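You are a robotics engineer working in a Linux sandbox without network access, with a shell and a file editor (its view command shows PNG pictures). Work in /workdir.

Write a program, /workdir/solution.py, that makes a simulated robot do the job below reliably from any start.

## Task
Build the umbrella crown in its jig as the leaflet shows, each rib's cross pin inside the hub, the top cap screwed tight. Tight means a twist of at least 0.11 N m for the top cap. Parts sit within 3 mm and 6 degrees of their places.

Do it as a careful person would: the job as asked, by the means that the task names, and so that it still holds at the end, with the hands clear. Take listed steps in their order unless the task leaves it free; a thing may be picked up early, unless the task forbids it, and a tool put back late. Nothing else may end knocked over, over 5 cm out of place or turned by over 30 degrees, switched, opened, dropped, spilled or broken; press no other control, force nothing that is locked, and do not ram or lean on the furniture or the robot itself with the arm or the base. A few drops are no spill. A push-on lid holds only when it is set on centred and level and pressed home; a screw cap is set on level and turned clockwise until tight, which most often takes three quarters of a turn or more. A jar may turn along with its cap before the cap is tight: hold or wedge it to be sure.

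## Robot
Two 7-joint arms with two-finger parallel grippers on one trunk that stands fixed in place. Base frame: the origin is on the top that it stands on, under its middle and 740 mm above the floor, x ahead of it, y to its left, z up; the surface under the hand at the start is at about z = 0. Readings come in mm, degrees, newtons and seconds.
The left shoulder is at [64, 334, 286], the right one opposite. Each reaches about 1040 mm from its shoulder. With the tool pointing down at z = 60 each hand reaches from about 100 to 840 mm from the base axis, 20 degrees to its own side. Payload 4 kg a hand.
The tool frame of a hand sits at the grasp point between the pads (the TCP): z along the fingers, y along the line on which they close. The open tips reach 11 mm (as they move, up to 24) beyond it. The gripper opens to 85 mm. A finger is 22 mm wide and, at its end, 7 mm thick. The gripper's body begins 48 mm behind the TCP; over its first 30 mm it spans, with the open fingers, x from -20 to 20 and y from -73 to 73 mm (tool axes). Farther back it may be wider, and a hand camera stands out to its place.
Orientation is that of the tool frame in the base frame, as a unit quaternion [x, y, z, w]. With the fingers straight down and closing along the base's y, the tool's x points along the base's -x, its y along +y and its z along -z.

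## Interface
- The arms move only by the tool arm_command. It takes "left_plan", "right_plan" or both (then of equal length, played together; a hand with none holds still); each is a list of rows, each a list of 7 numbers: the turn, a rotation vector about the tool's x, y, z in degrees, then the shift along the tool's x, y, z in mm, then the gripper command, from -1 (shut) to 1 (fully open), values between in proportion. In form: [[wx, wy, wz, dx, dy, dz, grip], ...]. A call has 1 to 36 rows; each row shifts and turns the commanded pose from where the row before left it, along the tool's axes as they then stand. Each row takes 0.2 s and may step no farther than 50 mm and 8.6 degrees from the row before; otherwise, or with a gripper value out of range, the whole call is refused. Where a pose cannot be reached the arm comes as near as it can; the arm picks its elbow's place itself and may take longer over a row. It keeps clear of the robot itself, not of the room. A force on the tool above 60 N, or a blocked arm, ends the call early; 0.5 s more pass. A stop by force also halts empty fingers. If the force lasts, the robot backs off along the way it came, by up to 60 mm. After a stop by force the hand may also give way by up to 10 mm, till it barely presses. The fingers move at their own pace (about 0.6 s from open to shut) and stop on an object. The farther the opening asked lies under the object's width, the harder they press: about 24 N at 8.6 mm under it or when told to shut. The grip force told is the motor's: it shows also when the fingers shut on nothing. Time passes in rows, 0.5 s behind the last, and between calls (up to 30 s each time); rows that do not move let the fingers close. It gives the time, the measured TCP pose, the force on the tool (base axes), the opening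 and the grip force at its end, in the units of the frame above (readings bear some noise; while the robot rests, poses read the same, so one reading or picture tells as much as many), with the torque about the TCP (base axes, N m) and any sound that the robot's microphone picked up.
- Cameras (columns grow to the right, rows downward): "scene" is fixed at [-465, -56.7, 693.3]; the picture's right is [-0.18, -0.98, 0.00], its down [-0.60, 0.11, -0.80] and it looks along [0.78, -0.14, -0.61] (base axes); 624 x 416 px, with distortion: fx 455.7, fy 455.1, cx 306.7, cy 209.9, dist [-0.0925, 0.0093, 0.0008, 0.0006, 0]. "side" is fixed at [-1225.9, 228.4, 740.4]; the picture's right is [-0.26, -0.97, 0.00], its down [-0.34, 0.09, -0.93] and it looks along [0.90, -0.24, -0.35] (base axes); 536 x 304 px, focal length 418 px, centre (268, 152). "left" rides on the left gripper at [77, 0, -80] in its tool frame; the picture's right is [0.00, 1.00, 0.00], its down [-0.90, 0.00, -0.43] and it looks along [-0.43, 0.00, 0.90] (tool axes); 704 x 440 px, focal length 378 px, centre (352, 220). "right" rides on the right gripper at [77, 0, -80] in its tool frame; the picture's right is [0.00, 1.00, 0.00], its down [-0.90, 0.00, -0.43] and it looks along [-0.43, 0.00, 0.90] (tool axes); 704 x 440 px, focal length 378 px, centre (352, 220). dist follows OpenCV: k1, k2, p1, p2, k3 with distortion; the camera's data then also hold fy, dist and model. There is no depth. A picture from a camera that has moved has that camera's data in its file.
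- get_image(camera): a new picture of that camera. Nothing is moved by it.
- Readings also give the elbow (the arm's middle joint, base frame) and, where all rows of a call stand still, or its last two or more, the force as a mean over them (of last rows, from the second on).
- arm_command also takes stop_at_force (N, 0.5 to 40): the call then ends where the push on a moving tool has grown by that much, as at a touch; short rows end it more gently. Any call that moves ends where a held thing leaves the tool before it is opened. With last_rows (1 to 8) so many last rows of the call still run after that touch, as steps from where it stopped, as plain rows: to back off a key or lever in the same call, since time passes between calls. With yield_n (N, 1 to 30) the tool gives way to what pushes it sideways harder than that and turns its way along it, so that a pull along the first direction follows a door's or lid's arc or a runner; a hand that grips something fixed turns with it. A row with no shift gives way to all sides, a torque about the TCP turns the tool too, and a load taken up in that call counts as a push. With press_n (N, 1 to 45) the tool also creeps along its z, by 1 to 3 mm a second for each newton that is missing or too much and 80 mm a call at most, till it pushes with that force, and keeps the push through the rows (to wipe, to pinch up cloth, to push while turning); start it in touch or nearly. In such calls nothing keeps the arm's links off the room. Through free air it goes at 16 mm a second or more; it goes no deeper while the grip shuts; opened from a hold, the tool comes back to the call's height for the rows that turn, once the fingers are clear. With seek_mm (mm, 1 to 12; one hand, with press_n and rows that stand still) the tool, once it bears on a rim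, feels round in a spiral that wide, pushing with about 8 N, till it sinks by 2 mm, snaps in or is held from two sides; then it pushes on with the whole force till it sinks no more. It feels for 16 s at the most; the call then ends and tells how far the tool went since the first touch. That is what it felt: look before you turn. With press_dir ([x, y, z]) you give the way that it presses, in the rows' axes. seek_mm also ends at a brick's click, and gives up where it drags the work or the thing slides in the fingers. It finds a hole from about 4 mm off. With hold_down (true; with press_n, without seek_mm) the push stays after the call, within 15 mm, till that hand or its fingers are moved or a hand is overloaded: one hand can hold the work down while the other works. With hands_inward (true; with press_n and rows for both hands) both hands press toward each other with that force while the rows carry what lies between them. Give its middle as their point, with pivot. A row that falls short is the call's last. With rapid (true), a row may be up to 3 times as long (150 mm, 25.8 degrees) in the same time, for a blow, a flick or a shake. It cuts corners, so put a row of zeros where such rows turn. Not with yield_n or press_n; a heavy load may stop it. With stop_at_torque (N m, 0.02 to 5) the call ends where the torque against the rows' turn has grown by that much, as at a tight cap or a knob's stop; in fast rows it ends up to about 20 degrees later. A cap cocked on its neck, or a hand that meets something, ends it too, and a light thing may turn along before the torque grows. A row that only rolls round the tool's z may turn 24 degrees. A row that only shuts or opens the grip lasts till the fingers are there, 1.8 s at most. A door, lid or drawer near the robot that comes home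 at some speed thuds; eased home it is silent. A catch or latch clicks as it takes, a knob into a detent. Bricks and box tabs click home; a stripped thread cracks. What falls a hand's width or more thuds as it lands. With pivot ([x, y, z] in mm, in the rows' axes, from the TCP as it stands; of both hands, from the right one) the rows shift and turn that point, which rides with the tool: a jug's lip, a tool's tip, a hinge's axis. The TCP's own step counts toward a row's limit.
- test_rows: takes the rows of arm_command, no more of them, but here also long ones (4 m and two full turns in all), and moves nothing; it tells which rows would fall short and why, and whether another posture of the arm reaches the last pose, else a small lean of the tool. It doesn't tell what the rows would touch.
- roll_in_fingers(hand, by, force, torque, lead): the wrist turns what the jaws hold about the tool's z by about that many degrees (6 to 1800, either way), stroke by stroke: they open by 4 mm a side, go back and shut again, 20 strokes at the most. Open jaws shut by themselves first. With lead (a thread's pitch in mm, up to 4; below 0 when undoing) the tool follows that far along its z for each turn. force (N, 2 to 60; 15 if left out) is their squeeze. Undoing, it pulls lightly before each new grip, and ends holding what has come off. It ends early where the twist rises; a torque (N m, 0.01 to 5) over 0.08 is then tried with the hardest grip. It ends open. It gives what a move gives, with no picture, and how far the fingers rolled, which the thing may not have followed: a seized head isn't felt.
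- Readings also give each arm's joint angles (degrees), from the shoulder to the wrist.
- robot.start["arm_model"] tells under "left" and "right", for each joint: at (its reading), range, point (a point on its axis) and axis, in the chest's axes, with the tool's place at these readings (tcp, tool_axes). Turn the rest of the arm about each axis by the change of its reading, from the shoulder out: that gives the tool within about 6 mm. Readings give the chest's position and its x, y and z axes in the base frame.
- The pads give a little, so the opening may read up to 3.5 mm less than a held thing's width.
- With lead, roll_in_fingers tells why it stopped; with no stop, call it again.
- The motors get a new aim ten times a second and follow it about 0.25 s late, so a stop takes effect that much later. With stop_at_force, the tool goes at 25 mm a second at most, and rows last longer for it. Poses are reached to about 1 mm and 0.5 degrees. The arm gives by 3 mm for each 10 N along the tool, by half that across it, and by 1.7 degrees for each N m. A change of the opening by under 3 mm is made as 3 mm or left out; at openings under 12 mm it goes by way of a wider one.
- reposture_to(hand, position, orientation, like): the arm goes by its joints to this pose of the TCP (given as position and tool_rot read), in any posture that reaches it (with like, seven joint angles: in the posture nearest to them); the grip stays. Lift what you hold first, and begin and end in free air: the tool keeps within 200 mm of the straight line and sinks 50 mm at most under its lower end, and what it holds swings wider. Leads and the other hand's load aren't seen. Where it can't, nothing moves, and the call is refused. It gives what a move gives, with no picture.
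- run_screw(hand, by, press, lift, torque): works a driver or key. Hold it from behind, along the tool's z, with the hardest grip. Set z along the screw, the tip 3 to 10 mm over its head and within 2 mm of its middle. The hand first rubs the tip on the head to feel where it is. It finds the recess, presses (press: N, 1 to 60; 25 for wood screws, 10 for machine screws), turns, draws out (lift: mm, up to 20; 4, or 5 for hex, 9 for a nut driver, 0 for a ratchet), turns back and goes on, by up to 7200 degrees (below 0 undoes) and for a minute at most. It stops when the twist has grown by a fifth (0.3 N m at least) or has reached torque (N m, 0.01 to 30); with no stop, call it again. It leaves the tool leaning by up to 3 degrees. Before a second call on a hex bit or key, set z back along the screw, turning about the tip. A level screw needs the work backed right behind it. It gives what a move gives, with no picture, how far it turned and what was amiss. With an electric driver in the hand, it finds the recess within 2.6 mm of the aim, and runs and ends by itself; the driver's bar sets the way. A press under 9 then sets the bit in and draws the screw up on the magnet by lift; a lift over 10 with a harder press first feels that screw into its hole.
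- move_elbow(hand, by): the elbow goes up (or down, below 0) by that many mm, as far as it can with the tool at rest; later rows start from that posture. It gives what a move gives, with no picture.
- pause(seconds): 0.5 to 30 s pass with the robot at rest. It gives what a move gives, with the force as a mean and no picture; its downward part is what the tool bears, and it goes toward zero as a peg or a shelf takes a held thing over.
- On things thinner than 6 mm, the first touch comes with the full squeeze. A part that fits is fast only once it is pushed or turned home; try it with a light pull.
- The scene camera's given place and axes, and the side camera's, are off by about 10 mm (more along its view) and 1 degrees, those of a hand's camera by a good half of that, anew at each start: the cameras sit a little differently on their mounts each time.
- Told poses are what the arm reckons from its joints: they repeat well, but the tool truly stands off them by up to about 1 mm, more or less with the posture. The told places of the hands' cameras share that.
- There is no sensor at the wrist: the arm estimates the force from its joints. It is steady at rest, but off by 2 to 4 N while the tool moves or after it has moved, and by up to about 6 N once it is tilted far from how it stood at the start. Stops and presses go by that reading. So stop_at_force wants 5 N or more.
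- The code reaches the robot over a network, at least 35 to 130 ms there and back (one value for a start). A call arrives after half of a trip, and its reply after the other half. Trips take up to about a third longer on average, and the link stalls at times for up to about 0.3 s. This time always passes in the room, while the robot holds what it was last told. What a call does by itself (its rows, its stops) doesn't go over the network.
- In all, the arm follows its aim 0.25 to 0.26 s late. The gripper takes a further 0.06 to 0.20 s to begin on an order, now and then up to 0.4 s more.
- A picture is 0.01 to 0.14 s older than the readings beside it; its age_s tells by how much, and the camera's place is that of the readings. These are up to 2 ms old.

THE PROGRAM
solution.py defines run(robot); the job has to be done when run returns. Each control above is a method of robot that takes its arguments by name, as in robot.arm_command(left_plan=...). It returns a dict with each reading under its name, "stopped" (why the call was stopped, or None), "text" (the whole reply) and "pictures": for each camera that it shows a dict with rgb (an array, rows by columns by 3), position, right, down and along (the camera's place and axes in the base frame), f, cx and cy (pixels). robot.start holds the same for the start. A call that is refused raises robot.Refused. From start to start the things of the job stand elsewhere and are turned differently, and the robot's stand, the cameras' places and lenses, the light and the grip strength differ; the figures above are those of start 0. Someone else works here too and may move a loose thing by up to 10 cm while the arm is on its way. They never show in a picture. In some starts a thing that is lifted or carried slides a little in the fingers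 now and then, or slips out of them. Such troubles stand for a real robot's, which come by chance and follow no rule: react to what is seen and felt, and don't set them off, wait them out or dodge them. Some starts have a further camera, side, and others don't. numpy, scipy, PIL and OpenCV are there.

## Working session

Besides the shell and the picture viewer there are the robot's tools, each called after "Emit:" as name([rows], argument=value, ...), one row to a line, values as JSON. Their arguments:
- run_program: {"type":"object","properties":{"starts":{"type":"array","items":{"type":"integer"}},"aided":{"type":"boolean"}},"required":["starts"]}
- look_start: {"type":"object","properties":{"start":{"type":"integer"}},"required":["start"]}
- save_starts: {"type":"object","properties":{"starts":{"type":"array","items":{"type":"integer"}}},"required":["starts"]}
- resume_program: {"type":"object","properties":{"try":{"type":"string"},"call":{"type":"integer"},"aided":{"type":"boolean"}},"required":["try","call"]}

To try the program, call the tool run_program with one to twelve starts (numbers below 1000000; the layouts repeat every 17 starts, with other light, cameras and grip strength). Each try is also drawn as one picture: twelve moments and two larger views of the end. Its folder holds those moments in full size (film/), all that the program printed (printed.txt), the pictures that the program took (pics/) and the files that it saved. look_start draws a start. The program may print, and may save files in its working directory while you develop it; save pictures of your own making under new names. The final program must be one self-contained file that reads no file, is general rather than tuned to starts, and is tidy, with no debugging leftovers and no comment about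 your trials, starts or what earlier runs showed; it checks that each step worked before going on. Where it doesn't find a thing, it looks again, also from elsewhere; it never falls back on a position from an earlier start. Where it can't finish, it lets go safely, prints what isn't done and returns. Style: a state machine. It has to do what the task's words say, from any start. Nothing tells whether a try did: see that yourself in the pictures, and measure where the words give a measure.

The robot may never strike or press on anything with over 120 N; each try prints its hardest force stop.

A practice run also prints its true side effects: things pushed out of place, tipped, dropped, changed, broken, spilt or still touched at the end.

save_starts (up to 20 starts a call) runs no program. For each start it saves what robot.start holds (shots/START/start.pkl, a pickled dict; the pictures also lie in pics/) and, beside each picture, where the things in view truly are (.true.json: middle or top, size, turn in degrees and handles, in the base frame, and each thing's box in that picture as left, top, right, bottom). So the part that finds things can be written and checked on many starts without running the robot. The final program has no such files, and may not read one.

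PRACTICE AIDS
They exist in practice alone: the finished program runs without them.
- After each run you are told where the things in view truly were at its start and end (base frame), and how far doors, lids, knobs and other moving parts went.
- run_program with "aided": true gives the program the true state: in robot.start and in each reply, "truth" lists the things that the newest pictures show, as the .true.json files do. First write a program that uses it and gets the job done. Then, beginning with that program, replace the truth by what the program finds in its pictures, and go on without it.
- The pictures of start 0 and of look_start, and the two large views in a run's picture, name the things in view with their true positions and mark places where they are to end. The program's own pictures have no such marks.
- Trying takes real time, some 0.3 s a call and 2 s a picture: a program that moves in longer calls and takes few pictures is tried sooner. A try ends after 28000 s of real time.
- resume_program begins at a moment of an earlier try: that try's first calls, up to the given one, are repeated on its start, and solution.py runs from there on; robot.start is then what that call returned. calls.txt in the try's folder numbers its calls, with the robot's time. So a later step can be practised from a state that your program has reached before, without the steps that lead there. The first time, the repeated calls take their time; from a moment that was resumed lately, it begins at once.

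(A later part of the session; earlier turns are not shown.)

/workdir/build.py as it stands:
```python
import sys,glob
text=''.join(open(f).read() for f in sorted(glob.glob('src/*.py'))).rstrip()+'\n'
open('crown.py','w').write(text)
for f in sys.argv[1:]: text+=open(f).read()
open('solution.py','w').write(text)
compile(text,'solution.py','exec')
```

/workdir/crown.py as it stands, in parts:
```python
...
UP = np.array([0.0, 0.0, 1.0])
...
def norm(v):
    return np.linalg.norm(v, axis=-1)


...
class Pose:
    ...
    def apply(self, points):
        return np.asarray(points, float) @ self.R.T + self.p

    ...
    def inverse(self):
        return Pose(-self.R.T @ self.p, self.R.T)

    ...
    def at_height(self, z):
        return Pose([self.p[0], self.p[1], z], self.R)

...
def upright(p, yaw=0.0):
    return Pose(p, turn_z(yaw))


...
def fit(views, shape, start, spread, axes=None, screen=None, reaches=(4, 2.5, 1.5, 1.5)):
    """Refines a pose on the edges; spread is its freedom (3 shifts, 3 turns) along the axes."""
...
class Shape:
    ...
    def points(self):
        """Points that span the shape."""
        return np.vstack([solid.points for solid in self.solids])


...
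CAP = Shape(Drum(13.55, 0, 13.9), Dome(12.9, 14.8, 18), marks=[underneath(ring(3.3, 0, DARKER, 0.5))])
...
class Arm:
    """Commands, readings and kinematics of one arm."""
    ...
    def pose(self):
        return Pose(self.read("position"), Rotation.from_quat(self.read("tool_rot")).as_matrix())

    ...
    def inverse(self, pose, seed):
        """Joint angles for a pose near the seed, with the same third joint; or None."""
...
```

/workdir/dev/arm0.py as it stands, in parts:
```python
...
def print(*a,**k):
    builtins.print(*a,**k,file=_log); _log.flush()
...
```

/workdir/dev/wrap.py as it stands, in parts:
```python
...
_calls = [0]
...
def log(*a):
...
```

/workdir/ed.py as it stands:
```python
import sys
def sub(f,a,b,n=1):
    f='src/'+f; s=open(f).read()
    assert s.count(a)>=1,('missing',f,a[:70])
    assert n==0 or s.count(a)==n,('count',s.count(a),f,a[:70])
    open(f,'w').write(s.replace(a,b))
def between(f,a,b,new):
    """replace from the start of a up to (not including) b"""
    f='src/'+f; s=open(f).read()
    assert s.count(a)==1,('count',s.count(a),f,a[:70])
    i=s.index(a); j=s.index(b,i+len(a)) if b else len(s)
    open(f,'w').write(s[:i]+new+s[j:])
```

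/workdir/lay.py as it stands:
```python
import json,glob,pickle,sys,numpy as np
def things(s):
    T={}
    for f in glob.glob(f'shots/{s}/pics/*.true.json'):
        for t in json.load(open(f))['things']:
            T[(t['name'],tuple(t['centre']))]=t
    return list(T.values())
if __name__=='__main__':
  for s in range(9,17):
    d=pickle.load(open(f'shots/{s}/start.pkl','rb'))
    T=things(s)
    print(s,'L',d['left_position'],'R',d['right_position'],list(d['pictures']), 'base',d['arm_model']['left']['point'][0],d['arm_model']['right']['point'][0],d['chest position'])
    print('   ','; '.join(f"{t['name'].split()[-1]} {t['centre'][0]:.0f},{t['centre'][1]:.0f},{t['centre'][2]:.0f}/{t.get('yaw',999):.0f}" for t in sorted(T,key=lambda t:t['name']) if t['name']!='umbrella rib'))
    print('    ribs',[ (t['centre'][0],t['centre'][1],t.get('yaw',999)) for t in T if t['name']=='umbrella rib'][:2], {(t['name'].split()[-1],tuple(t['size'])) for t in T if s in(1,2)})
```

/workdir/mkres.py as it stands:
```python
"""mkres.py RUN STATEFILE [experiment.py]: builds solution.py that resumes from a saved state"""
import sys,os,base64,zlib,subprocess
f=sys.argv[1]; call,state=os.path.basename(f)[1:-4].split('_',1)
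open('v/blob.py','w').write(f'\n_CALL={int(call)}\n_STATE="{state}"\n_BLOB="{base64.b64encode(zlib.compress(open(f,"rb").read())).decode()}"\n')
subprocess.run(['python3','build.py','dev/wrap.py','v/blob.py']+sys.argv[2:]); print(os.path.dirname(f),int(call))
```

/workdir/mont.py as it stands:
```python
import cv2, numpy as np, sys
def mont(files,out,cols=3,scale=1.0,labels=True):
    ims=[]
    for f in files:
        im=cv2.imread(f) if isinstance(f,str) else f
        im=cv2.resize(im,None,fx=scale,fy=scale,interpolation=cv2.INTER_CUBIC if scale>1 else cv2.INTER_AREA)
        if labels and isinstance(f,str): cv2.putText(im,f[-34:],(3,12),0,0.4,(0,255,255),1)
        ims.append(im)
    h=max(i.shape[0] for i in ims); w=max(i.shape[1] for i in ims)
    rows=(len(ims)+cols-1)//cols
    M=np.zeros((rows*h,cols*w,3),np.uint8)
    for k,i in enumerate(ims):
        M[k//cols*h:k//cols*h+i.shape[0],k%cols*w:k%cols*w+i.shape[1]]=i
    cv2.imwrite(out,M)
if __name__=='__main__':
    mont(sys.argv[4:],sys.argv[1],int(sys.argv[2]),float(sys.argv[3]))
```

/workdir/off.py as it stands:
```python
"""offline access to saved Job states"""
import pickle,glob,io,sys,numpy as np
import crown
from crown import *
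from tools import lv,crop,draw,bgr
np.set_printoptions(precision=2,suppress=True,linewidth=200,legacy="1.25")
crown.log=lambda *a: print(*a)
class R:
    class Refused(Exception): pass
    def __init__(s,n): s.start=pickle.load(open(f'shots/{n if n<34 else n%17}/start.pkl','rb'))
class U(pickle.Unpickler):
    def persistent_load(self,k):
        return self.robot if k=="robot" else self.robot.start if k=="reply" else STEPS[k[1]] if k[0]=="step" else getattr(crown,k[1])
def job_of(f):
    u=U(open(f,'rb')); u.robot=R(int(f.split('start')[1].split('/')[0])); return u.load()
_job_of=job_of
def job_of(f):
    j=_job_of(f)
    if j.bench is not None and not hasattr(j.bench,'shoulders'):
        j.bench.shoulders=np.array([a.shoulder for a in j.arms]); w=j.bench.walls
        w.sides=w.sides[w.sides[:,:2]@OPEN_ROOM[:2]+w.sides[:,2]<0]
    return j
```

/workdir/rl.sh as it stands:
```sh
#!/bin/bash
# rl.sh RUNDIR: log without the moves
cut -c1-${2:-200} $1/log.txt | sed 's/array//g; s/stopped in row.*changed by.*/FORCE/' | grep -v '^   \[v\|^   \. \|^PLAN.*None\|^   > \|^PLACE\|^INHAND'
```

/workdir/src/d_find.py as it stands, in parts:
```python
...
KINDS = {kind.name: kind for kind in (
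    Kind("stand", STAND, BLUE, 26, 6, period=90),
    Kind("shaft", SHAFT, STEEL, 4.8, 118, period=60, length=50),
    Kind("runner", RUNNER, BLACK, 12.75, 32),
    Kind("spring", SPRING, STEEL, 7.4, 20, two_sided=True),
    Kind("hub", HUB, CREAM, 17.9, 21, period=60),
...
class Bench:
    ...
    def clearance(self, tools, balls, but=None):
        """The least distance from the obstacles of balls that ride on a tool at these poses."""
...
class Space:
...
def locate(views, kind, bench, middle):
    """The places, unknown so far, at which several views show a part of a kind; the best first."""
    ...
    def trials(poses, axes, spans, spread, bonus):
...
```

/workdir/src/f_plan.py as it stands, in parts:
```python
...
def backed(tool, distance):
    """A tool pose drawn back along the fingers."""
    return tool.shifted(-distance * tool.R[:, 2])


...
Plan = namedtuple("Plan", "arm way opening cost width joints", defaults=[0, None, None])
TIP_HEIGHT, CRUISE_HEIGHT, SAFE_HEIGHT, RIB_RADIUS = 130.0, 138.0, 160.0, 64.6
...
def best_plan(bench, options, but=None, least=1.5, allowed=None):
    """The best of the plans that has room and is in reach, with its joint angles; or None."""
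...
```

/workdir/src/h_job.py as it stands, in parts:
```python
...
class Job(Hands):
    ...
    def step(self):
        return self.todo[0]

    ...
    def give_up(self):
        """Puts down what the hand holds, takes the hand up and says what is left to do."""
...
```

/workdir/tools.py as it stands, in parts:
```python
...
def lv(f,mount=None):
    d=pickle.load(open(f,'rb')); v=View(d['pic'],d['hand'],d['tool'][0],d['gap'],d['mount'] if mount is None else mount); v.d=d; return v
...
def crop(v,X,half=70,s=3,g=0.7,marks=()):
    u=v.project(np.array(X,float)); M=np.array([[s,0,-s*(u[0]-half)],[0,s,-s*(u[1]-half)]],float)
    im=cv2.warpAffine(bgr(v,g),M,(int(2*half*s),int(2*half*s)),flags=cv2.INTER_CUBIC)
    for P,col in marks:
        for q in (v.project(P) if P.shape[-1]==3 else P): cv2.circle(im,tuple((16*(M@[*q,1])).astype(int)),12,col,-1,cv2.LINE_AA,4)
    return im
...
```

```bash
cd /workdir && python3 build.py && python3 names.py | tail -5; grep -n '.\{121,\}' src/*.py | grep -v 'log(' | cut -c1-220; python3 -m pyflakes crown.py 2>&1 | grep -v "'log'" | head; sed -n 110,244p src/b_view.py
```

```text
unused globals ['RIB_HOLDS', 'hub_block', 'run']
unused methods []
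stored, never read []
unknown attrs ['__dict__', '_replace', 'cost', 'opening', 'way']
long lines [884, 1614, 2006, 2147, 2150]
src/d_find.py:252:            sightings[:] = [s for s in sightings if all(norm((points - s.pose.p)[:, :2]).min() > 12 for points in strays)]
src/f_plan.py:266:                    options.append(Plan(arm, [backed(start, 120), start, end, backed(end, 120)], 0, start.tilt / 6 - gain))
src/h_job.py:247:            found = fit([self.grip_view], step.kind.shape, arm.pose @ held, [2, 2, 0, 0, 0, 3 if step.kind.period else 0])
src/h_job.py:388:            way = [pose @ self.held.inverse() for pose in (edge, goal.at_height(CRUISE_HEIGHT), goal.at_height(step.end))]
src/h_job.py:391:        return best_plan(self.bench, options, least=-3, allowed=lambda plan: self.bench.clearance(plan.way[:1], balls) > 7)
python3.13: No module named pyflakes

    def painted(self, mask):
        """The same view, showing a mask in place of the picture."""
        view = copy(self)
        view.rgb = cv2.merge([np.float32(60 * cv2.GaussianBlur(mask, (0, 0), 1.2))] * 3)
        view.__dict__.pop("slopes", None)
        return view

    def covered(self, bodies):
        """1 at the pixels that convex bodies cover, each given by points that span it."""
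        mask = np.zeros(self.rgb.shape[:2], np.uint8)
        for points in bodies:
            points = points[self.camera.local(points)[:, 2] > 20]
            if len(points):
                cv2.fillConvexPoly(mask, cv2.convexHull(np.int32(8 * self.project(points))), 1, shift=3)
        return mask

    def find_edges(self, points, tangents, inks, reach):
        """The strongest edge across each model edge point, within reach pixels."""
        pixels, across = self.normals(points, tangents)
        along = np.stack([-across[:, 1], across[:, 0]], 1)
        steps = np.arange(-reach - 3, reach + 3.01, 0.5)
        grid = (pixels[:, None, None] + steps[:, None, None] * across[:, None, None]
                + np.arange(-2.0, 3.0)[:, None] * along[:, None, None])
        slope = 2 * gaussian_filter1d(self.sample(grid).mean(2), 1.5, axis=1, order=1)
        power = contrast(slope, inks[:, None])
        peak = np.zeros(power.shape, bool)
        peak[:, 6:-6] = (power[:, 6:-6] >= power[:, 5:-7]) & (power[:, 6:-6] >= power[:, 7:-5])
        merit = np.where(peak, np.maximum(power, 0) * np.exp(-0.5 * (steps / reach) ** 2), -1)
        k, i = merit[:, 6:-6].argmax(1) + 6, np.arange(len(points))
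        a, b, c = power[i, k - 1], power[i, k], power[i, k + 1]
        offset = steps[k] + np.clip(0.25 * (a - c) / np.minimum(a - 2 * b + c, -1e-6), -0.5, 0.5)
        weight = np.where(peak[i, k], np.clip((b - 2) / 5, 0, 1), 0)
        return pixels + offset[:, None] * across, across, weight


def contrast(slope, inks):
    """Edge strength: along the expected colour step where one is given, else of any kind."""
    return np.where(inks.any(-1), (slope * inks).sum(-1), norm(slope))


Fit = namedtuple("Fit", "pose support count")


def visible_edges(view, shape, pose, screen=None):
    """The edge points of a shape that a view can show: places, tangents and colour steps."""
    points, tangents, inks = shape.outline(pose.local(view.camera.p))
    world = pose.apply(points)
    seen = view.sees(world)
    if screen is not None:
        seen &= ~screen(world, view.camera.p)
    return points[seen], tangents[seen], inks[seen]


def scan(view, shape, pose, shifts, screen=None):
    """How well the shape's edges match the picture at each shift of its pose (0 to 1)."""
    points, tangents, inks = visible_edges(view, shape, pose, screen)
    if len(points) < 8:
        return np.zeros(len(shifts))
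    keep = np.linspace(0, len(points) - 1, min(len(points), 120)).astype(int)
    points, inks = pose.apply(points[keep]), inks[keep]
    across = view.normals(points, tangents[keep] @ pose.R.T)[1]
    pixels = view.project(points + shifts[:, None])
    du, dv = (view.sample(pixels, slope) for slope in view.slopes)
    nu, nv = across[:, :1], across[:, 1:]
    normal, lateral = contrast(du * nu + dv * nv, inks), norm(dv * nu - du * nv)
    return (np.maximum(normal - lateral, 0) / (np.abs(normal) + lateral + 5)).mean(1)


def match_edges(view, shape, pose, reach, screen=None):
    """A view, the shape's edge points in it, and for each the edge found, its normal and weight."""
    points, tangents, inks = visible_edges(view, shape, pose, screen)
    if not len(points):
        return view, points, np.zeros((0, 2)), np.zeros((0, 2)), np.zeros(0)
    return (view, points, *view.find_edges(pose.apply(points), tangents @ pose.R.T, inks, reach))


def solve(residuals, start, spread, weight, scale):
    """Robust least squares; spread tells how far each unknown may be from zero."""
    x, free = start.copy(), np.flatnonzero(spread)
    for _ in range(3):
        r = residuals(x)
        slope = np.stack([(residuals(x + 0.01 * np.eye(len(x))[i]) - r) / 0.01 for i in free], 1)
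        w = weight / (1 + (r / scale) ** 2) / (2 * scale) ** 2
        prior = 1 / spread[free] ** 2
        x[free] -= np.linalg.solve(slope.T @ (slope * w[:, None]) + np.diag(prior),
                                   slope.T @ (w * r) + prior * x[free])
    return x


def fit(views, shape, start, spread, axes=None, screen=None, reaches=(4, 2.5, 1.5, 1.5)):
    """Refines a pose on the edges; spread is its freedom (3 shifts, 3 turns) along the axes."""
    axes = np.eye(3) if axes is None else axes

    def placed(x):
        return Pose(start.p + axes @ x[:3], turn(axes @ x[3:]) @ start.R)

    def residuals(x):
        pose = placed(x)
        return np.concatenate([((view.project(pose.apply(points)) - found) * across).sum(1)
                               for view, points, found, across, _ in matches])

    x = np.zeros(6)
    for reach in reaches:
        matches = [match_edges(view, shape, placed(x), reach, screen) for view in views]
        if sum(len(m[1]) for m in matches) < 8:
            return Fit(start, 0.0, 0)
        weight = np.concatenate([m[4] for m in matches])
        x = solve(residuals, x, np.array(spread, float), weight, max(0.35, reach / 4))
    return Fit(placed(x), float((weight * (np.abs(residuals(x)) < 0.8)).mean()), len(weight))


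def grid(*spans, axes=None):
    """Shifts on a lattice; each span is (half width, step) along one axis."""
    lines = [np.arange(-round(h / s), round(h / s) + 1) * s if h else [0.0] for h, s in spans]
    shifts = np.stack(np.meshgrid(*lines, indexing="ij"), -1).reshape(-1, 3)
    return shifts if axes is None else shifts @ axes.T


def best_matches(views, shape, poses, shifts, screen=None):
    """Each of the poses at the best of the shifts, the best of them first."""
    scores = np.zeros((len(poses), len(shifts)))
    for view in views:
        across = np.linalg.svd((poses[0].p - view.camera.p)[None])[2][1:]
        pixel = norm(poses[0].p - view.camera.p) / view.focal
        _, distinct, index = np.unique(np.round(shifts @ across.T / pixel) @ [1, 1e4],
                                       return_index=True, return_inverse=True)
        scores += np.array([scan(view, shape, pose, shifts[distinct], screen) for pose in poses])[:, index]
    return [poses[i].shifted(shifts[scores[i].argmax()]) for i in np.argsort(-scores.max(1))]


def best_match(view, shape, poses, shifts, screen=None):
    return best_matches([view], shape, poses, shifts, screen)[0]
```

```bash
cd /workdir && python3 - <<'E'
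from ed import *
sub('d_find.py','''            sightings[:] = [s for s in sightings if all(norm((points - s.pose.p)[:, :2]).min() > 12 for points in strays)]
''','''            sightings[:] = [s for s in sightings
                            if all(norm((points - s.pose.p)[:, :2]).min() > 12 for points in strays)]
''')
sub('f_plan.py','''                    options.append(Plan(arm, [backed(start, 120), start, end, backed(end, 120)], 0, start.tilt / 6 - gain))
''','''                    poses = [backed(start, 120), start, end, backed(end, 120)]
                    options.append(Plan(arm, poses, 0, start.tilt / 6 - gain))
''')
sub('h_job.py','''            found = fit([self.grip_view], step.kind.shape, arm.pose @ held, [2, 2, 0, 0, 0, 3 if step.kind.period else 0])
''','''            spread = [2, 2, 0, 0, 0, 3 if step.kind.period else 0]
            found = fit([self.grip_view], step.kind.shape, arm.pose @ held, spread)
''')
sub('h_job.py','''            way = [pose @ self.held.inverse() for pose in (edge, goal.at_height(CRUISE_HEIGHT), goal.at_height(step.end))]
''','''            places = edge, goal.at_height(CRUISE_HEIGHT), goal.at_height(step.end)
            way = [place @ self.held.inverse() for place in places]
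''')
sub('h_job.py','''        return best_plan(self.bench, options, least=-3, allowed=lambda plan: self.bench.clearance(plan.way[:1], balls) > 7)
''','''        return best_plan(self.bench, options, least=-3,
                         allowed=lambda plan: self.bench.clearance(plan.way[:1], balls) > 7)
''')
E
cat > dev/exp5.py <<'E'

def experiment(job, robot):
    job.finds = []
    real = Arm.screw
    count = [0]
    def screw(self, angle, torque):
        count[0] += 1
        rolled, tight = real(self, angle, torque)
        return rolled, tight or count[0] in (2, 3)
    Arm.screw = screw
    state = job.tighten
    while state and _calls[0] < _CALL + 150:
        log("STATE", state, job)
        job.patience -= 1
        try: state = state() if job.patience else job.give_up()
        except (Trouble, job.arm.robot.Refused, ValueError) as trouble:
            log("TROUBLE", trouble); state = job.recover if job.patience > 0 else None
E
ls runs/030_start357/*tighten*; python3 mkres.py $(ls runs/030_start357/*tighten*) dev/exp5.py
```

```text
runs/030_start357/s0381_tighten.pkl
runs/030_start357 381
```

Emit:
resume_program(try="runs/030_start357", call=381)

```text
start 357: the program ran to its end; ended at 1292 s after 158 calls; force stops 0; side effects: none; picture: runs/037_start357/film.png
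truly, at the start (base frame, mm): umbrella shaft middle [264.0, 81.0, 65.0], turned -23.0 degrees; black runner middle [6.0, -86.0, 16.0], turned -57.0 degrees; buffer spring middle [51.0, -170.0, 10.0], turned 46.0 degrees; slotted hub middle [198.0, -73.0, 10.0], turned -38.0 degrees; brass lock plate middle [218.0, 195.0, 5.0], turned 147.0 degrees; red washer middle [137.0, -112.0, 3.0], turned -130.0 degrees; umbrella rib middle [340.0, -332.0, 15.0], turned 53.0 degrees; umbrella rib middle [364.0, -350.0, 15.0], turned 51.0 degrees; umbrella rib middle [387.0, -369.0, 15.0], turned 52.0 degrees; umbrella rib middle [411.0, -387.0, 15.0], turned 54.0 degrees; umbrella rib middle [435.0, -406.0, 15.0], turned 52.0 degrees; umbrella rib middle [458.0, -424.0, 15.0], turned 51.0 degrees; top cap middle [171.0, -5.0, 9.0], turned 116.0 degrees; crown leaflet middle [564.0, -73.0, 133.0], turned -49.0 degrees; rib rest middle [397.0, -381.0, 6.0], turned -38.0 degrees
truly, at the end (base frame, mm): umbrella shaft middle [336.0, -152.0, 71.0], turned -39.0 degrees; black runner middle [336.0, -152.0, 50.0], turned -104.0 degrees; buffer spring middle [336.0, -152.0, 76.0], turned 62.0 degrees; slotted hub middle [336.0, -152.0, 98.0], turned -41.0 degrees; brass lock plate middle [336.0, -152.0, 113.0], turned -79.0 degrees; umbrella rib middle [381.0, -197.0, 106.0], turned -46.0 degrees; umbrella rib middle [397.0, -135.0, 106.0], turned 15.0 degrees; umbrella rib middle [320.0, -214.0, 106.0], turned -105.0 degrees; umbrella rib middle [291.0, -108.0, 106.0], turned 135.0 degrees; umbrella rib middle [275.0, -169.0, 106.0], turned -166.0 degrees; umbrella rib middle [352.0, -91.0, 106.0], turned 75.0 degrees; top cap middle [336.0, -153.0, 136.0], turned 77.0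 degrees; rib rest middle [397.0, -381.0, 6.0], turned -38.0 degrees
truly, parts that move: white tip turns from 0 (shut) to 90 (open) degrees: -5 at the start, -5 to -5 on the way, -5 at the end; white tip turns from 0 (shut) to 90 (open) degrees: -5 at the start, -5 to -5 on the way, -5 at the end; white tip turns from 0 (shut) to 90 (open) degrees: 8 at the start, 8 to 8 on the way, 8 at the end
```

```bash
cd /workdir && ./rl.sh runs/037_start357 190
```

```text
ROLL 100.0 False 100.0 [ 336.  -151.9  150.7] 41.6
ROLL 200.0 True 300.0 [ 336.3 -152.   145. ] 41.2
ROLL 200.0 True 500.0 [ 337.  -152.4  145. ] 41.6
TROUBLE the cap jammed on its thread
STEP cap 0
SEARCH [ 335.88 -152.41    0.  ] [([330.7, -150.7, 137.6], 58, 0.28, 0.63), ([402.7, -85.4, 13.5], 64, 0.31, 0.16), ([247.8, -128.1, 13.5], 90, 0.28, 0.15), ([352.7, -257.1, 19.1], 54, 0.22,
SEARCH [ 136.03 -162.15    0.  ] [] 4
SEARCH [ 246.03 -332.15    0.  ] [([371.5, -243.9, 13.5], 90, 0.18, 0.08)] 4
SEARCH [ 516.03 -242.15    0.  ] [([627.1, -271.6, 13.5], 90, 0.33, 0.47), ([603.4, -244.2, 13.5], 90, 0.31, 0.45), ([360.2, -244.7, 13.5], 90, 0.3, 0.17)] 4
SEARCH [226.03  17.85   0.  ] [] 4
SEARCH [336.03 187.85   0.  ] [([434.2, 348.9, 19.1], 54, 0.44, 0.51), ([501.8, 274.1, 27.1], 57, 0.27, 0.58), ([487.7, 296.0, 19.1], 54, 0.24, 0.57), ([501.5, 346.8, 13.5], 90, 0.0, 0.54)] 
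WAY None
WAY [([ 15., -15.,   0., 112.,   0.,  83.,  36.]), ([  13.,  -15.,    0.,  112.,    0.,   83., -150.]), ([  13.,   10.,    0.,  115.,    0.,   55., -150.])]
SEARCH [428.78 344.02   0.  ] [([286.0, 504.0, 19.1], 54, 0.41, 0.51), ([572.5, 215.1, 0.0], 0, 0.28, 0.56), ([591.3, 192.3, 19.1], 54, 0.28, 0.51), ([380.8, 491.0, 0.0], 0, 0.0, 0.52)] 3
WAY None
WAY None
WAY None
WAY None
WAY None
WAY None
WAY None
WAY None
WAY None
WAY None
WAY [([  14.,  -15.,    0.,  112.,    0.,   83., -150.]), ([ -7., -15.,   0., 112.,   0.,  83.,  15.]), ([ -7.,  -9.,   0., 134.,   0.,  54.,  15.])]
SEARCH [280.71 499.02   0.  ] [([437.0, 353.3, 13.5], 90, 0.32, 0.45), ([133.0, 656.6, 0.0], 0, 0.18, 0.53), ([433.1, 636.7, 13.5], 90, 0.0, 0.5), ([422.9, 650.5, 13.5], 90, 0.0, 0.44)] 2
SEARCH [ 526.03 -442.15    0.  ] [] 4
SEARCH [ 336.03 -512.15    0.  ] [([295.0, -670.9, 19.1], 54, 0.19, 0.57)] 4
```

```bash
cd /workdir && sed 's/array//g' runs/037_start357/log.txt | cut -c1-175 | head -48; python3 - <<'E'
from tools import *
ims=[]
for i in range(4):
    v=lv(f'runs/037_start357/v{i:03d}.pkl')
    ims.append(crop(v,[336,-152,130],80,3,0.7,[(upright([336,-152.4,127.1]).apply(CAP.points[::3]),(0,255,0))]))
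cv2.imwrite('v/a.png',np.vstack([np.hstack(ims[:2]),np.hstack(ims[2:])]))
E
```

```text
   > tighten call 381
   . l t759.5 aim [ 335.88 -152.41  150.8 ] y45 t0 err [ 0.12  0.51 -0.1 ] F[-0.1  0.   1.7] g41.6 q[ 41  47 -37  75  28  68 155]  fingers rolled: 100.0 | strokes: 2
ROLL 100.0 False 100.0 [ 336.  -151.9  150.7] 41.6
   . l t760.4 aim [ 336.  -151.9  150.7] y-55 t0 err [ 0.   0.  -0.1] F[-0.3 -0.1  1.5] g41.6 q[ 41  47 -37  75  28  68 155]  
   . l t774.1 aim [ 335.88 -152.41  145.3 ] y-140 t0 err [ 0.52 -0.09  0.3 ] F[-0.2 -0.2  0.4] g41.6 q[ 60  41   0  76  -1  62 -99]  
   . l t775.0 aim [ 335.88 -152.41  145.3 ] y-140 t0 err [ 0.52 -0.09  0.4 ] F[-0.2 -0.6  0.3] g41.6 q[ 60  41   0  76  -1  62 -99]  
   . l t784.8 aim [ 335.88 -152.41  145.3 ] y-140 t0 err [ 0.42  0.41 -0.3 ] F[ 1.  -0.7  1.3] g41.2 q[ 39  48 -41  76  32  68  77]  fingers rolled: 200.0 | strokes: 2
ROLL 200.0 True 300.0 [ 336.3 -152.   145. ] 41.2
   . l t785.8 aim [ 336.3 -152.   145. ] y20 t0 err [0.  0.  0.1] F[ 0.8 -0.5  1.4] g41.2 q[ 39  48 -41  76  32  68  77]  
   . l t795.5 aim [ 335.88 -152.41  145.3 ] y-140 t0 err [-0.28 -0.29  0.1 ] F[ 0.  -0.4  1.1] g41.2 q[  61   42    1   76    0   62 -100]  
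   . l t796.5 aim [ 335.88 -152.41  145.3 ] y-140 t0 err [-0.28 -0.29  0.1 ] F[ 0.  -0.2  0.9] g41.2 q[  60   42    1   76    0   62 -100]  
   . l t806.2 aim [ 335.88 -152.41  145.3 ] y-140 t0 err [ 1.12  0.01 -0.3 ] F[-0.2 -0.8  0.7] g41.6 q[ 39  48 -41  75  32  68  78]  fingers rolled: 200.0 | strokes: 2
ROLL 200.0 True 500.0 [ 337.  -152.4  145. ] 41.6
   . l t807.2 aim [ 337.  -152.4  145. ] y20 t0 err [ 0.   0.  -0.1] F[-0.4 -0.6  0.5] g41.6 q[ 39  48 -41  75  32  68  78]  
   . l t816.9 aim [ 335.88 -152.41  145.3 ] y-140 t0 err [-0.48  0.01  0.5 ] F[ 0.  -0.5  1.1] g41.6 q[  60   41    1   76   -1   62 -100]  
   . l t817.9 aim [ 335.88 -152.41  145.3 ] y-140 t0 err [-0.58  0.01  0.4 ] F[ 0.  -0.4  1.1] g41.6 q[  60   41    1   76   -1   62 -100]  
   > back_off call 393
   . l t822.7 aim [ 335.88 -152.41  147.3 ] y60 t0 err [-0.08  0.71 -0.1 ] F[0.4 0.4 0.8] g41.6 q[ 40  47 -39  76  30  67  39]  
   . l t824.0 aim [ 335.88 -152.41  147.3 ] y60 t0 err [-0.28  0.21  0.3 ] F[0.6 0.1 1.1] g28.1 q[ 40  47 -39  75  30  68  39]  
   . l t828.8 aim [ 335.88 -152.41  147.3 ] y-140 t0 err [0.52 0.61 0.7 ] F[0.4 0.8 2.8] g28.1 q[  61   41    1   77   -1   62 -100]  
   . l t830.0 aim [ 335.88 -152.41  147.3 ] y-140 t0 err [ 0.32 -0.19  0.2 ] F[-0.2  0.5  0.4] g42.1 q[  61   41    1   77   -1   62 -100]  
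   . l t834.8 aim [ 335.88 -152.41  147.3 ] y60 t0 err [ 0.22 -0.19 -0.1 ] F[ 0.1 -0.9  0.7] g42.1 q[ 40  47 -39  76  30  67  39]  
   . l t836.2 aim [ 335.88 -152.41  147.3 ] y60 t0 err [ 0.22 -0.19 -0.1 ] F[-0.3 -0.8  0.5] g27.6 q[ 40  47 -39  76  30  67  39]  
   . l t841.0 aim [ 335.88 -152.41  147.3 ] y-140 t0 err [0.02 0.21 0.3 ] F[-0.2  0.5  1.6] g27.6 q[  61   41    1   76   -1   63 -100]  
   . l t842.4 aim [ 335.88 -152.41  147.3 ] y-140 t0 err [0.02 0.21 0.3 ] F[ 0.4 -0.1  1.5] g42.3 q[  61   41    1   76   -1   63 -100]  
   . l t847.1 aim [ 335.88 -152.41  147.3 ] y60 t0 err [-0.08  0.21  0.5 ] F[ 1.4 -0.4  1.4] g42.3 q[ 40  47 -39  75  30  68  39]  
   . l t848.5 aim [ 335.88 -152.41  147.3 ] y60 t0 err [0.02 0.21 0.3 ] F[ 1.6 -0.6  1.5] g27.1 q[ 40  47 -39  75  30  68  39]  
   . l t853.3 aim [ 335.88 -152.41  147.3 ] y-140 t0 err [0.42 0.21 0.7 ] F[ 0.6 -0.1  1.9] g27.1 q[ 61  41   1  77  -1  62 -99]  
   . l t854.4 aim [ 335.88 -152.41  147.3 ] y-140 t0 err [0.32 0.21 0.7 ] F[ 0.8 -0.3  1.7] g42.1 q[ 61  41   1  77  -1  62 -99]  
   . l t859.2 aim [ 335.88 -152.41  147.3 ] y60 t0 err [0.52 0.21 0.3 ] F[ 0.1 -0.8  1.5] g42.1 q[ 40  47 -38  75  30  68  39]  
   . l t860.6 aim [ 335.88 -152.41  147.3 ] y60 t0 err [0.32 0.11 0.1 ] F[ 0.2 -0.4  1. ] g27.6 q[ 40  47 -38  75  30  67  39]  
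   . l t865.3 aim [ 335.88 -152.41  147.3 ] y-140 t0 err [ 0.02 -0.09  0.1 ] F[0.6 0.2 1.2] g27.6 q[  61   41    2   77   -1   62 -100]  
   . l t866.5 aim [ 335.88 -152.41  147.3 ] y-140 t0 err [ 0.02 -0.09  0.1 ] F[0.8 0.1 0.9] g41.6 q[ 61  41   2  77  -1  62 -99]  
   . l t871.3 aim [ 335.88 -152.41  147.3 ] y60 t0 err [-0.08  0.01 -0.2 ] F[ 0.1 -0.2  1.9] g41.6 q[ 40  48 -39  75  30  68  38]  
   . l t872.5 aim [ 335.88 -152.41  147.3 ] y60 t0 err [-0.18  0.01  0.  ] F[ 0.3 -0.2  1.9] g27.6 q[ 40  48 -39  75  30  68  38]  
   . l t877.2 aim [ 335.88 -152.41  147.3 ] y-140 t0 err [-0.08  0.51  0.  ] F[ 0.8 -0.2  1.3] g27.6 q[  60   41    0   76    0   62 -100]  
   . l t878.4 aim [ 335.88 -152.41  147.3 ] y-140 t0 err [ 0.12 -0.09  0.5 ] F[ 0.7 -0.1  1.3] g42.8 q[  60   41    0   76    0   62 -100]  
TROUBLE the cap jammed on its thread
   > recover call 413
   . l t879.4 aim [ 335.88 -152.41  147.3 ] y-140 t0 err [ 0.12 -0.09  0.5 ] F[ 0.7 -0.5  1. ] g42.8 q[  60   41    0   76    0   62 -100]  
   > choose call 414
STEP cap 0
   > search call 414
   . l t880.9 aim [ 335.88 -152.41  160.  ] y-140 t0 err [0.12 0.31 0.3 ] F[ 0.7 -0.6  0. ] g84.9 q[  60   40    0   75    0   64 -100]  
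   . l t893.5 aim [ 364.83 -160.28  210.  ] y-15 t0 err [-0.23  0.08 -0.1 ] F[1.3 0.5 0.9] g84.9 q[ 56  41  -3  65   2  74 136]  
   . l t894.4 aim [ 364.83 -160.28  210.  ] y-15 t0 err [-0.23  0.08  0.  ] F[1.3 0.6 0.9] g84.9 q[ 56  41  -3  65   2  74 136]  
   [v000] left [ 364.6 -160.2  210. ]
   . l t899.9 aim [ 343.75 -123.46  210.  ] y75 t0 err [-0.05 -0.14  0.2 ] F[ 0.5 -0.1  1.3] g84.9 q[57 35 -1 76  1 69 47]  
```

View /workdir/v/a.png

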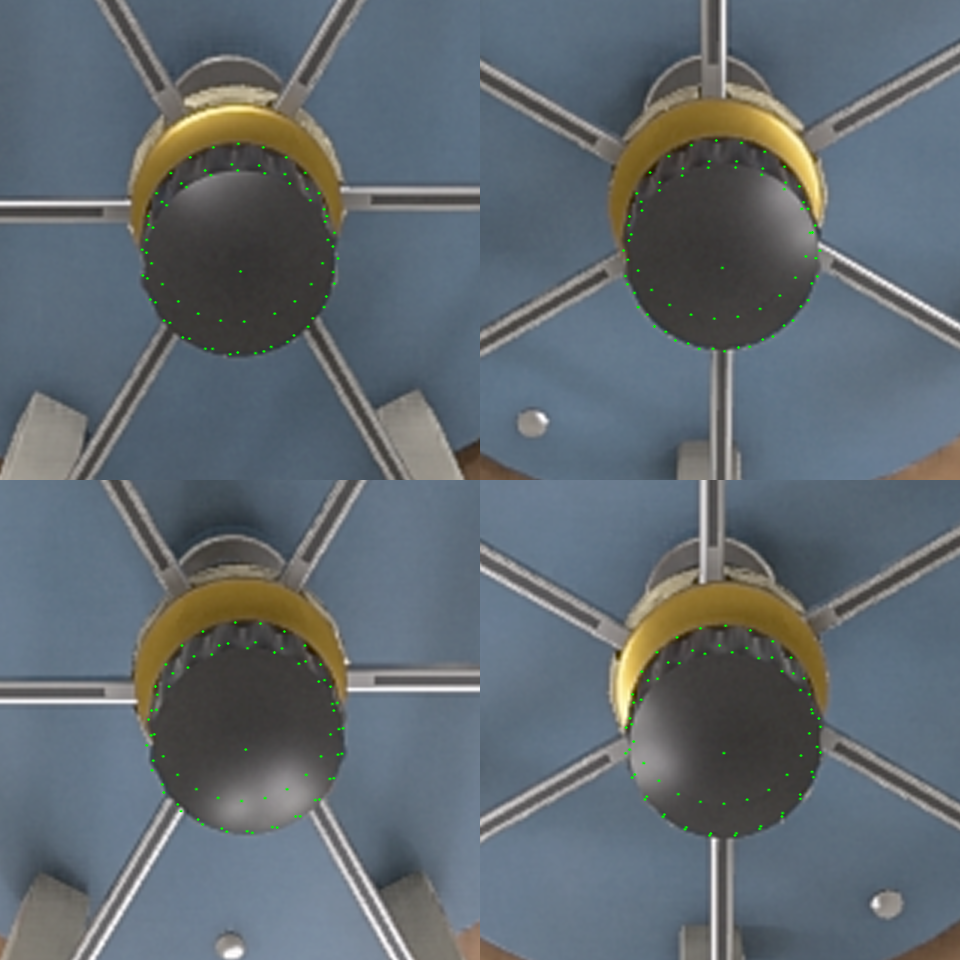

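```bash
cd /workdir && python3 - <<'E'
from ed import *
sub('d_find.py','''    finds = []
    for seed in space.rods''','''    finds = []
    if not kind.length and norm(middle - bench.jig.p) < 60:
        on_shaft = [bench.jig @ upright(80 * UP, yaw) for yaw in range(0, kind.period or 1, 10)]
        finds += trials(on_shaft, np.eye(3), ((1, 1), (1, 1), (50, 1)), [2, 2, 2, 0, 0, 8], 0)
    for seed in space.rods''')
E
python3 build.py; cat > t13.py <<'E'
from off import *
import time
j=job_of('runs/037_start357/s0414_search.pkl')
views=[lv(f'runs/037_start357/v{i:03d}.pkl') for i in range(4)]
t=time.time(); print([(f.pose.p.round(1),round(f.pose.tilt),round(f.support,2),round(f.agreement,2)) for f in locate(views,KINDS['cap'],j.bench,j.bench.jig.p)],time.time()-t)
# negatives: crown with two ribs, other parts not on it
f=sorted(glob.glob('runs/036_start370/s*_search.pkl'))[1]; j=job_of(f)
import re
vs=[lv(x) for x in sorted(glob.glob('runs/036_start370/v*.pkl'))[4:8]]
for n in ('plate','washer','cap','spring','runner','hub'):
    print(n,[(f.pose.p.round(1),round(f.pose.tilt),round(f.support,2),round(f.agreement,2)) for f in locate(vs,KINDS[n],j.bench,j.bench.jig.p)][:3])
E
python3 t13.py | sed 's/array//g'; grep -l "^SEARCH" runs/0*/log.txt | while read f; do echo $f $(awk '/^STEP/{s=$2} /^CHECK/{c=1} /^SEARCH/{if(c&&p)print s} {p=/^CHECK/}' $f | sort | uniq -c | tr '\n' ' '); done | grep -v 'txt$'
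```

```text
[(([ 336. , -152.7,  127.3]), 0, 0.54, 0.81), (([ 335.6, -152.7,  141.1]), 7, 0.43, 0.82), (([ 247.8, -128.2,   13.5]), 90, 0.28, 0.15), (([413.5, -81.2,  24.5]), 62, 0.27, 0.16), (([ 352.7, -257.1,   19.1]), 54, 0.22, 0.16)] 52.49582028388977
plate [(([330.5, 104.4,  98.8]), 0, 0.36, 0.0)]
washer [(([330.5, 104.8, 102.9]), 0, 0.46, 0.0)]
cap [(([338.8,  98.6,  13.5]), 90, 0.3, 0.56), (([267. ,  97.7,  13.5]), 90, 0.35, 0.39), (([271.8,  77.9,  25.5]), 90, 0.38, 0.27)]
spring [(([345. ,  87.6,  -0.3]), 0, 0.37, 0.55), (([341.6,  88. ,  11.7]), 0, 0.26, 0.54), (([269.9, 109.4,  -0.3]), 0, 0.24, 0.43)]
runner [(([274.1, 106.1,  32. ]), 0, 0.26, 0.34), (([281.8,  78.2,  44. ]), 0, 0.21, 0.3), (([321.6,  18.1,  44. ]), 0, 0.26, 0.22)]
hub [(([330.2, 105.4,  88. ]), 0, 0.67, 0.0), (([330.1, 105.4,  88. ]), 0, 0.54, 0.0)]
runs/026_start0/log.txt 1 runner
runs/027_start346/log.txt 1 shaft
runs/027_start353/log.txt 1 spring
runs/027_start354/log.txt 1 plate
runs/030_start357/log.txt 1 runner
runs/030_start360/log.txt 1 runner
runs/030_start362/log.txt 2 rib
runs/030_start364/log.txt 2 runner
runs/030_start370/log.txt 2 rib
runs/031_start370/log.txt 1 rib
runs/033_start370/log.txt 1 rib
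runs/034_start370/log.txt 1 rib
runs/036_start370/log.txt 1 rib
```

```bash
cd /workdir && ps aux --sort=-%cpu | head -4 | cut -c1-150; sed -i 's/_CALL + 150/_CALL + 100/' dev/exp5.py; python3 mkres.py runs/030_start357/s0381_tighten.pkl dev/exp5.py
```

```text
USER       PID %CPU %MEM    VSZ   RSS TTY      STAT START   TIME COMMAND
root       675  0.5  0.0      0     0 ?        I    Dec25   3:50 [kdamond.0]
root         1  0.5  0.3  67584 14628 ?        S<Ll Dec25   3:44 /process_api --firecracker-init --addr 0.0.0.0:2024 --max-ws-buffer-size 32768 --bloc
runs/030_start357 381
```

Emit:
resume_program(try="runs/030_start357", call=381)

```text
start 357: the program ran to its end; ended at 1134 s after 108 calls; force stops 0; side effects: none; picture: runs/038_start357/film.png
truly, at the start (base frame, mm): umbrella shaft middle [264.0, 81.0, 65.0], turned -23.0 degrees; black runner middle [6.0, -86.0, 16.0], turned -57.0 degrees; buffer spring middle [51.0, -170.0, 10.0], turned 46.0 degrees; slotted hub middle [198.0, -73.0, 10.0], turned -38.0 degrees; brass lock plate middle [218.0, 195.0, 5.0], turned 147.0 degrees; red washer middle [137.0, -112.0, 3.0], turned -130.0 degrees; umbrella rib middle [340.0, -332.0, 15.0], turned 53.0 degrees; umbrella rib middle [364.0, -350.0, 15.0], turned 51.0 degrees; umbrella rib middle [387.0, -369.0, 15.0], turned 52.0 degrees; umbrella rib middle [411.0, -387.0, 15.0], turned 54.0 degrees; umbrella rib middle [435.0, -406.0, 15.0], turned 52.0 degrees; umbrella rib middle [458.0, -424.0, 15.0], turned 51.0 degrees; top cap middle [171.0, -5.0, 9.0], turned 116.0 degrees; crown leaflet middle [564.0, -73.0, 133.0], turned -49.0 degrees; rib rest middle [397.0, -381.0, 6.0], turned -38.0 degrees
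truly, at the end (base frame, mm): black runner middle [336.0, -152.0, 50.0], turned -104.0 degrees; buffer spring middle [336.0, -152.0, 76.0], turned 62.0 degrees; slotted hub middle [336.0, -152.0, 98.0], turned -42.0 degrees; brass lock plate middle [335.0, -152.0, 113.0], turned -72.0 degrees; umbrella rib middle [381.0, -196.0, 106.0], turned -45.0 degrees; umbrella rib middle [397.0, -135.0, 106.0], turned 15.0 degrees; umbrella rib middle [320.0, -214.0, 106.0], turned -105.0 degrees; umbrella rib middle [290.0, -108.0, 106.0], turned 135.0 degrees; umbrella rib middle [274.0, -169.0, 106.0], turned -165.0 degrees; umbrella rib middle [351.0, -91.0, 106.0], turned 75.0 degrees; top cap middle [336.0, -152.0, 136.0], turned 78.0 degrees; shaft stand middle [264.0, 81.0, 13.0], turned -23.0 degrees; crown leaflet middle [564.0, -73.0, 133.0], turned -49.0 degrees
truly, parts that move: white tip turns from 0 (shut) to 90 (open) degrees: -5 at the start, -5 to -5 on the way, -5 at the end
```

```bash
cd /workdir && ./rl.sh runs/038_start357 150
```

```text
ROLL 100.0 False 100.0 [ 336.5 -152.1  150.9] 41.6
ROLL 200.0 True 300.0 [ 336.5 -151.9  144.8] 41.2
ROLL 200.0 True 500.0 [ 336.6 -151.7  144.7] 41.6
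TROUBLE the cap jammed on its thread
STEP cap 0
SEARCH [ 335.88 -152.41    0.  ] [([335.8, -152.6, 127.1], 0, 0.16, 0.79), ([330.8, -150.8, 135.0], 63, 0.21, 0.56), ([402.5, -86.4, 14.8], 65, 0.33, 
SEARCH [ 136.03 -162.15    0.  ] [] 4
SEARCH [ 246.03 -332.15    0.  ] [([372.1, -243.9, 13.5], 90, 0.17, 0.08)] 4
SEARCH [ 516.03 -242.15    0.  ] [([628.6, -273.1, 13.5], 90, 0.32, 0.5), ([609.5, -251.2, 13.5], 90, 0.35, 0.43), ([360.2, -245.0, 13.5], 90, 0.29, 0
SEARCH [226.03  17.85   0.  ] [] 4
SEARCH [336.03 187.85   0.  ] [([443.8, 339.5, 19.1], 54, 0.4, 0.5), ([419.8, 347.0, 33.7], 57, 0.35, 0.54), ([494.6, 289.3, 19.1], 54, 0.25, 0.57), (
```

```bash
cd /workdir && cat > t13.py <<'E'
from off import *
import time
j=job_of('runs/037_start357/s0414_search.pkl')
for r in ('037','038'):
    views=[lv(f'runs/{r}_start357/v{i:03d}.pkl') for i in range(4)]
    for z in (126,127,128):
        p=j.bench.jig@upright(z*UP)
        f=fit(views,CAP,p,[2,2,2,0,0,8],np.eye(3),j.bench.screen,(4,3,2,1.5,1.5))
        print(r,z,f.pose.p,f.support,f.count,[round(fit([v],CAP,f.pose,[2,2,0,0,0,0]).support,2) for v in views],[(fit([v],CAP,f.pose,[2,2,0,0,0,0]).pose.p-f.pose.p)[:2] for v in views])
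    print([v.tool.p for v in views],[v.tool.tilt for v in views])
E
python3 t13.py | sed 's/array//g'
```

```text
037 126 [ 335.98 -152.76  127.34] 0.5111991263194805 754 [0.49, 0.6, 0.5, 0.57] [([0.01, 0.22]), ([-0.23, -0.13]), ([ 0.09, -0.02]), ([0.17, 0.36])]
037 127 [ 336.   -152.73  127.26] 0.3181539103012794 753 [0.56, 0.59, 0.48, 0.57] [([-0.  , -0.02]), ([-0.26, -0.12]), ([ 0.13, -0.05]), ([0.18, 0.32])]
037 128 [ 335.99 -152.73  127.27] 0.5253677465555207 754 [0.55, 0.58, 0.49, 0.56] [([0.03, 0.02]), ([-0.23, -0.11]), ([ 0.11, -0.05]), ([0.16, 0.28])]
[([ 364.6, -160.2,  210. ]), ([ 343.8, -123.5,  210. ]), ([ 306.7, -144.4,  209.9]), ([ 327.9, -181.2,  210.2])] [0.1496324786329808, 0.023457937992930056, 0.03439054906527872, 0.11743571068950587]
038 126 [ 335.82 -152.63  127.15] 0.1579388973412924 755 [0.56, 0.53, 0.47, 0.6] [([-0.05,  0.  ]), ([-0.35, -0.11]), ([ 0.18, -0.4 ]), ([0.02, 0.28])]
038 127 [ 335.8  -152.64  127.48] 0.35810647428193837 754 [0.57, 0.58, 0.53, 0.62] [([-0.12,  0.07]), ([-0.34, -0.2 ]), ([ 0.27, -0.43]), ([0.05, 0.37])]
038 128 [ 335.81 -152.63  127.06] 0.506064198251112 754 [0.59, 0.53, 0.45, 0.58] [([-0.04, -0.01]), ([-0.33, -0.07]), ([ 0.21, -0.38]), ([0.  , 0.26])]
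[([ 364.8, -159.7,  210. ]), ([ 343.5, -123.9,  210.3]), ([ 307. , -145.1,  209.7]), ([ 327.5, -181.6,  210. ])] [0.23837388609408094, 0.06036789576168644, 0.12505857705190238, 0.13842709267260034]
```

```bash
cd /workdir && cat t5.py; sed -n '/def drops/,$p' tools.py
```

```text
from off import *
names={id(v):k for k,v in vars(crown).items() if isinstance(v,(Shape,Drum))}
def worst(bench,tools,balls):
    obs=bench.obstacles()
    c=np.concatenate([t.apply(balls[:,:3]) for t in tools]); r=np.tile(balls[:,3],len(tools))
    ds=[(s.distance(p.local(c))-r) for p,s in obs]
    k=int(np.argmin([d.min() for d in ds])); i=ds[k].argmin()
    return round(ds[k].min(),1),names.get(id(obs[k][1]),'walls'),obs[k][0].p[:2].round(),balls[i%len(balls)].round(),c[i].round(),f"{i//len(balls)}/{len(tools)}"
def explain(bench,arm,goal,joints):
    balls=np.vstack([hand_balls(round(arm.gap)),arm.load])
    print('from',arm.joints.round(),arm.aim.p,'to',joints.round(),goal.p)
    climb=lambda pose,z:[pose] + [arm.raised(pose, level) for level in sorted({SAFE_HEIGHT, z}) if level > pose.p[2] + 1]
    for z in (160,235,310,385,460):
        up,down=climb(arm.aim,z),climb(goal,z)
        a,b=arm.inverse(up[-1],arm.joints),arm.inverse(down[-1],joints)
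        if a is None or b is None: print(z,'ik',a,b); continue
        swing=np.linspace(a,b,40)
        aloft=[p for p in along(up,20)+along(down,20) if p.p[2]>158]
        print(z,b.round(),worst(bench,[arm.forward(q)[0] for q in swing],balls),'aloft',worst(bench,aloft,balls)[:2],round(min(map(arm.elbow_room,swing))))
def setq(arm,q):
    pose=arm.forward(np.array(q,float))[0]; arm.aim=pose
    arm.reply=dict(arm.reply); arm.reply[arm.hand+'_joint angles']=q; arm.reply[arm.hand+'_position']=pose.p
    arm.reply[arm.hand+'_tool_rot']=Rotation.from_matrix(pose.R).as_quat()
if __name__=='__main__':
    j=job_of('runs/027_start354/s0275_set_down.pkl'); setq(j.arm,[67,57,-15,72,-37,18,-114]); explain(j.bench,j.arm,j.plan.way[0],j.plan.joints)
    setq(j.arm,[61,35,0,59,0,86,0]); explain(j.bench,j.arm,j.plan.way[0],j.plan.joints)
    j=job_of('runs/026_start1/s0082_set_down.pkl'); setq(j.arm,[62,25,-1,75,1,80,0]); explain(j.bench,j.arm,j.plan.way[0],j.plan.joints)
    j=job_of('runs/027_start353/s0117_search.pkl'); setq(j.arm,[36,7,-4,100,0,73,0]); j.arm.reply['left_finger_gap']=85
    def tr(goal,joints=None,detour=True): explain(j.bench,j.arm,goal,joints)
    j.travel=tr; j.arm.look=lambda:None; j.look_at(j.lookouts[0])
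def drops(run):
    for f in sorted(glob.glob(run+'/d*.pkl')):
        d=pickle.load(open(f,'rb')); d['views']=[lv(f'{run}/v{i:03d}.pkl') for i in d['files']]; d['run']=run; yield d
```

```bash
cd /workdir && grep -l "drops(" *.py; cat loc.py; ls -d runs/021_*; ls runs/021_*/d*.pkl | wc -l
```

```text
loc.py
tools.py
from tools import *
import time
from multiprocessing import Pool
def one(a):
    s,i=a; d=list(drops(f'runs/021_start{s}'))[i]
    name=d['tag'].split()[-1]; kind=KINDS[name]
    bench=Bench(upright(*d['jig']),upright(*d['leaflet']),None,[vec(64,334,286),vec(64,-334,286)])
    T0=pickle.load(open('v/truth.pkl','rb'))[s]
    for t in d['truth']:
        k=t['name'].split()[-1]
        if k in KINDS and k!=name and not t.get('tilt'):
            bench.seen[k].append(Sighting(upright([*t['centre'][:2],max(0,t['foot_top_z'][0]+(k=='rib'))],t['yaw']),1))
        elif k in KINDS and k!=name: bench.built.append((Pose(t['centre']),Shape(Drum(20,-10,12))) if k!="shaft" and k!="rib" else (upright(t["centre"],t["yaw"]+(90 if k=="shaft" else 0)),Shape(bar(-60,60,6,-8,8))))
    t0=time.time(); out=locate(d['views'],kind,bench,d['place'])
    T=[t for t in d['truth'] if t['name'].endswith(name)]
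    txt=f"{s} {i} {name} {time.time()-t0:.0f}s true "+str([(int(norm((t['centre']-d['place'])[:2])),t.get('tilt',0)) for t in T if norm(t['centre']-d['place'])<200])
    for f in out:
        c=f.pose.apply(kind.middle); t=min(T,key=lambda t:norm(t['centre']-c)) if T else None
        e=c-t['centre'] if t else c
        if f.support+f.agreement>0.85 or norm(e)<20: txt+=f'\n     s{f.support:.2f} a{f.agreement:.2f} '+(('e%s %.0f/%s'%(e.round(1),angle_between(f.pose.R[:,2],UP),t.get('tilt',0))) if norm(e)<30 else f'FALSE {c.round()}')
    return txt
if __name__=='__main__':
    want=sys.argv[1].split(','); jobs=[]
    for s in map(int,sys.argv[2].split(',')):
        for i,f in enumerate(sorted(glob.glob(f'runs/021_start{s}/d*.pkl'))):
            name=pickle.load(open(f,'rb'))['tag'].split()[-1]
            if name in want and not (name=='rib' and i not in (4,8)): jobs.append((s,i))
    with Pool(2) as p:
        for t in p.imap(one,jobs): print(t.replace('\n    ',' |') if len(t)<200 else t)
runs/021_start13
runs/021_start14
runs/021_start15
runs/021_start6
47
```

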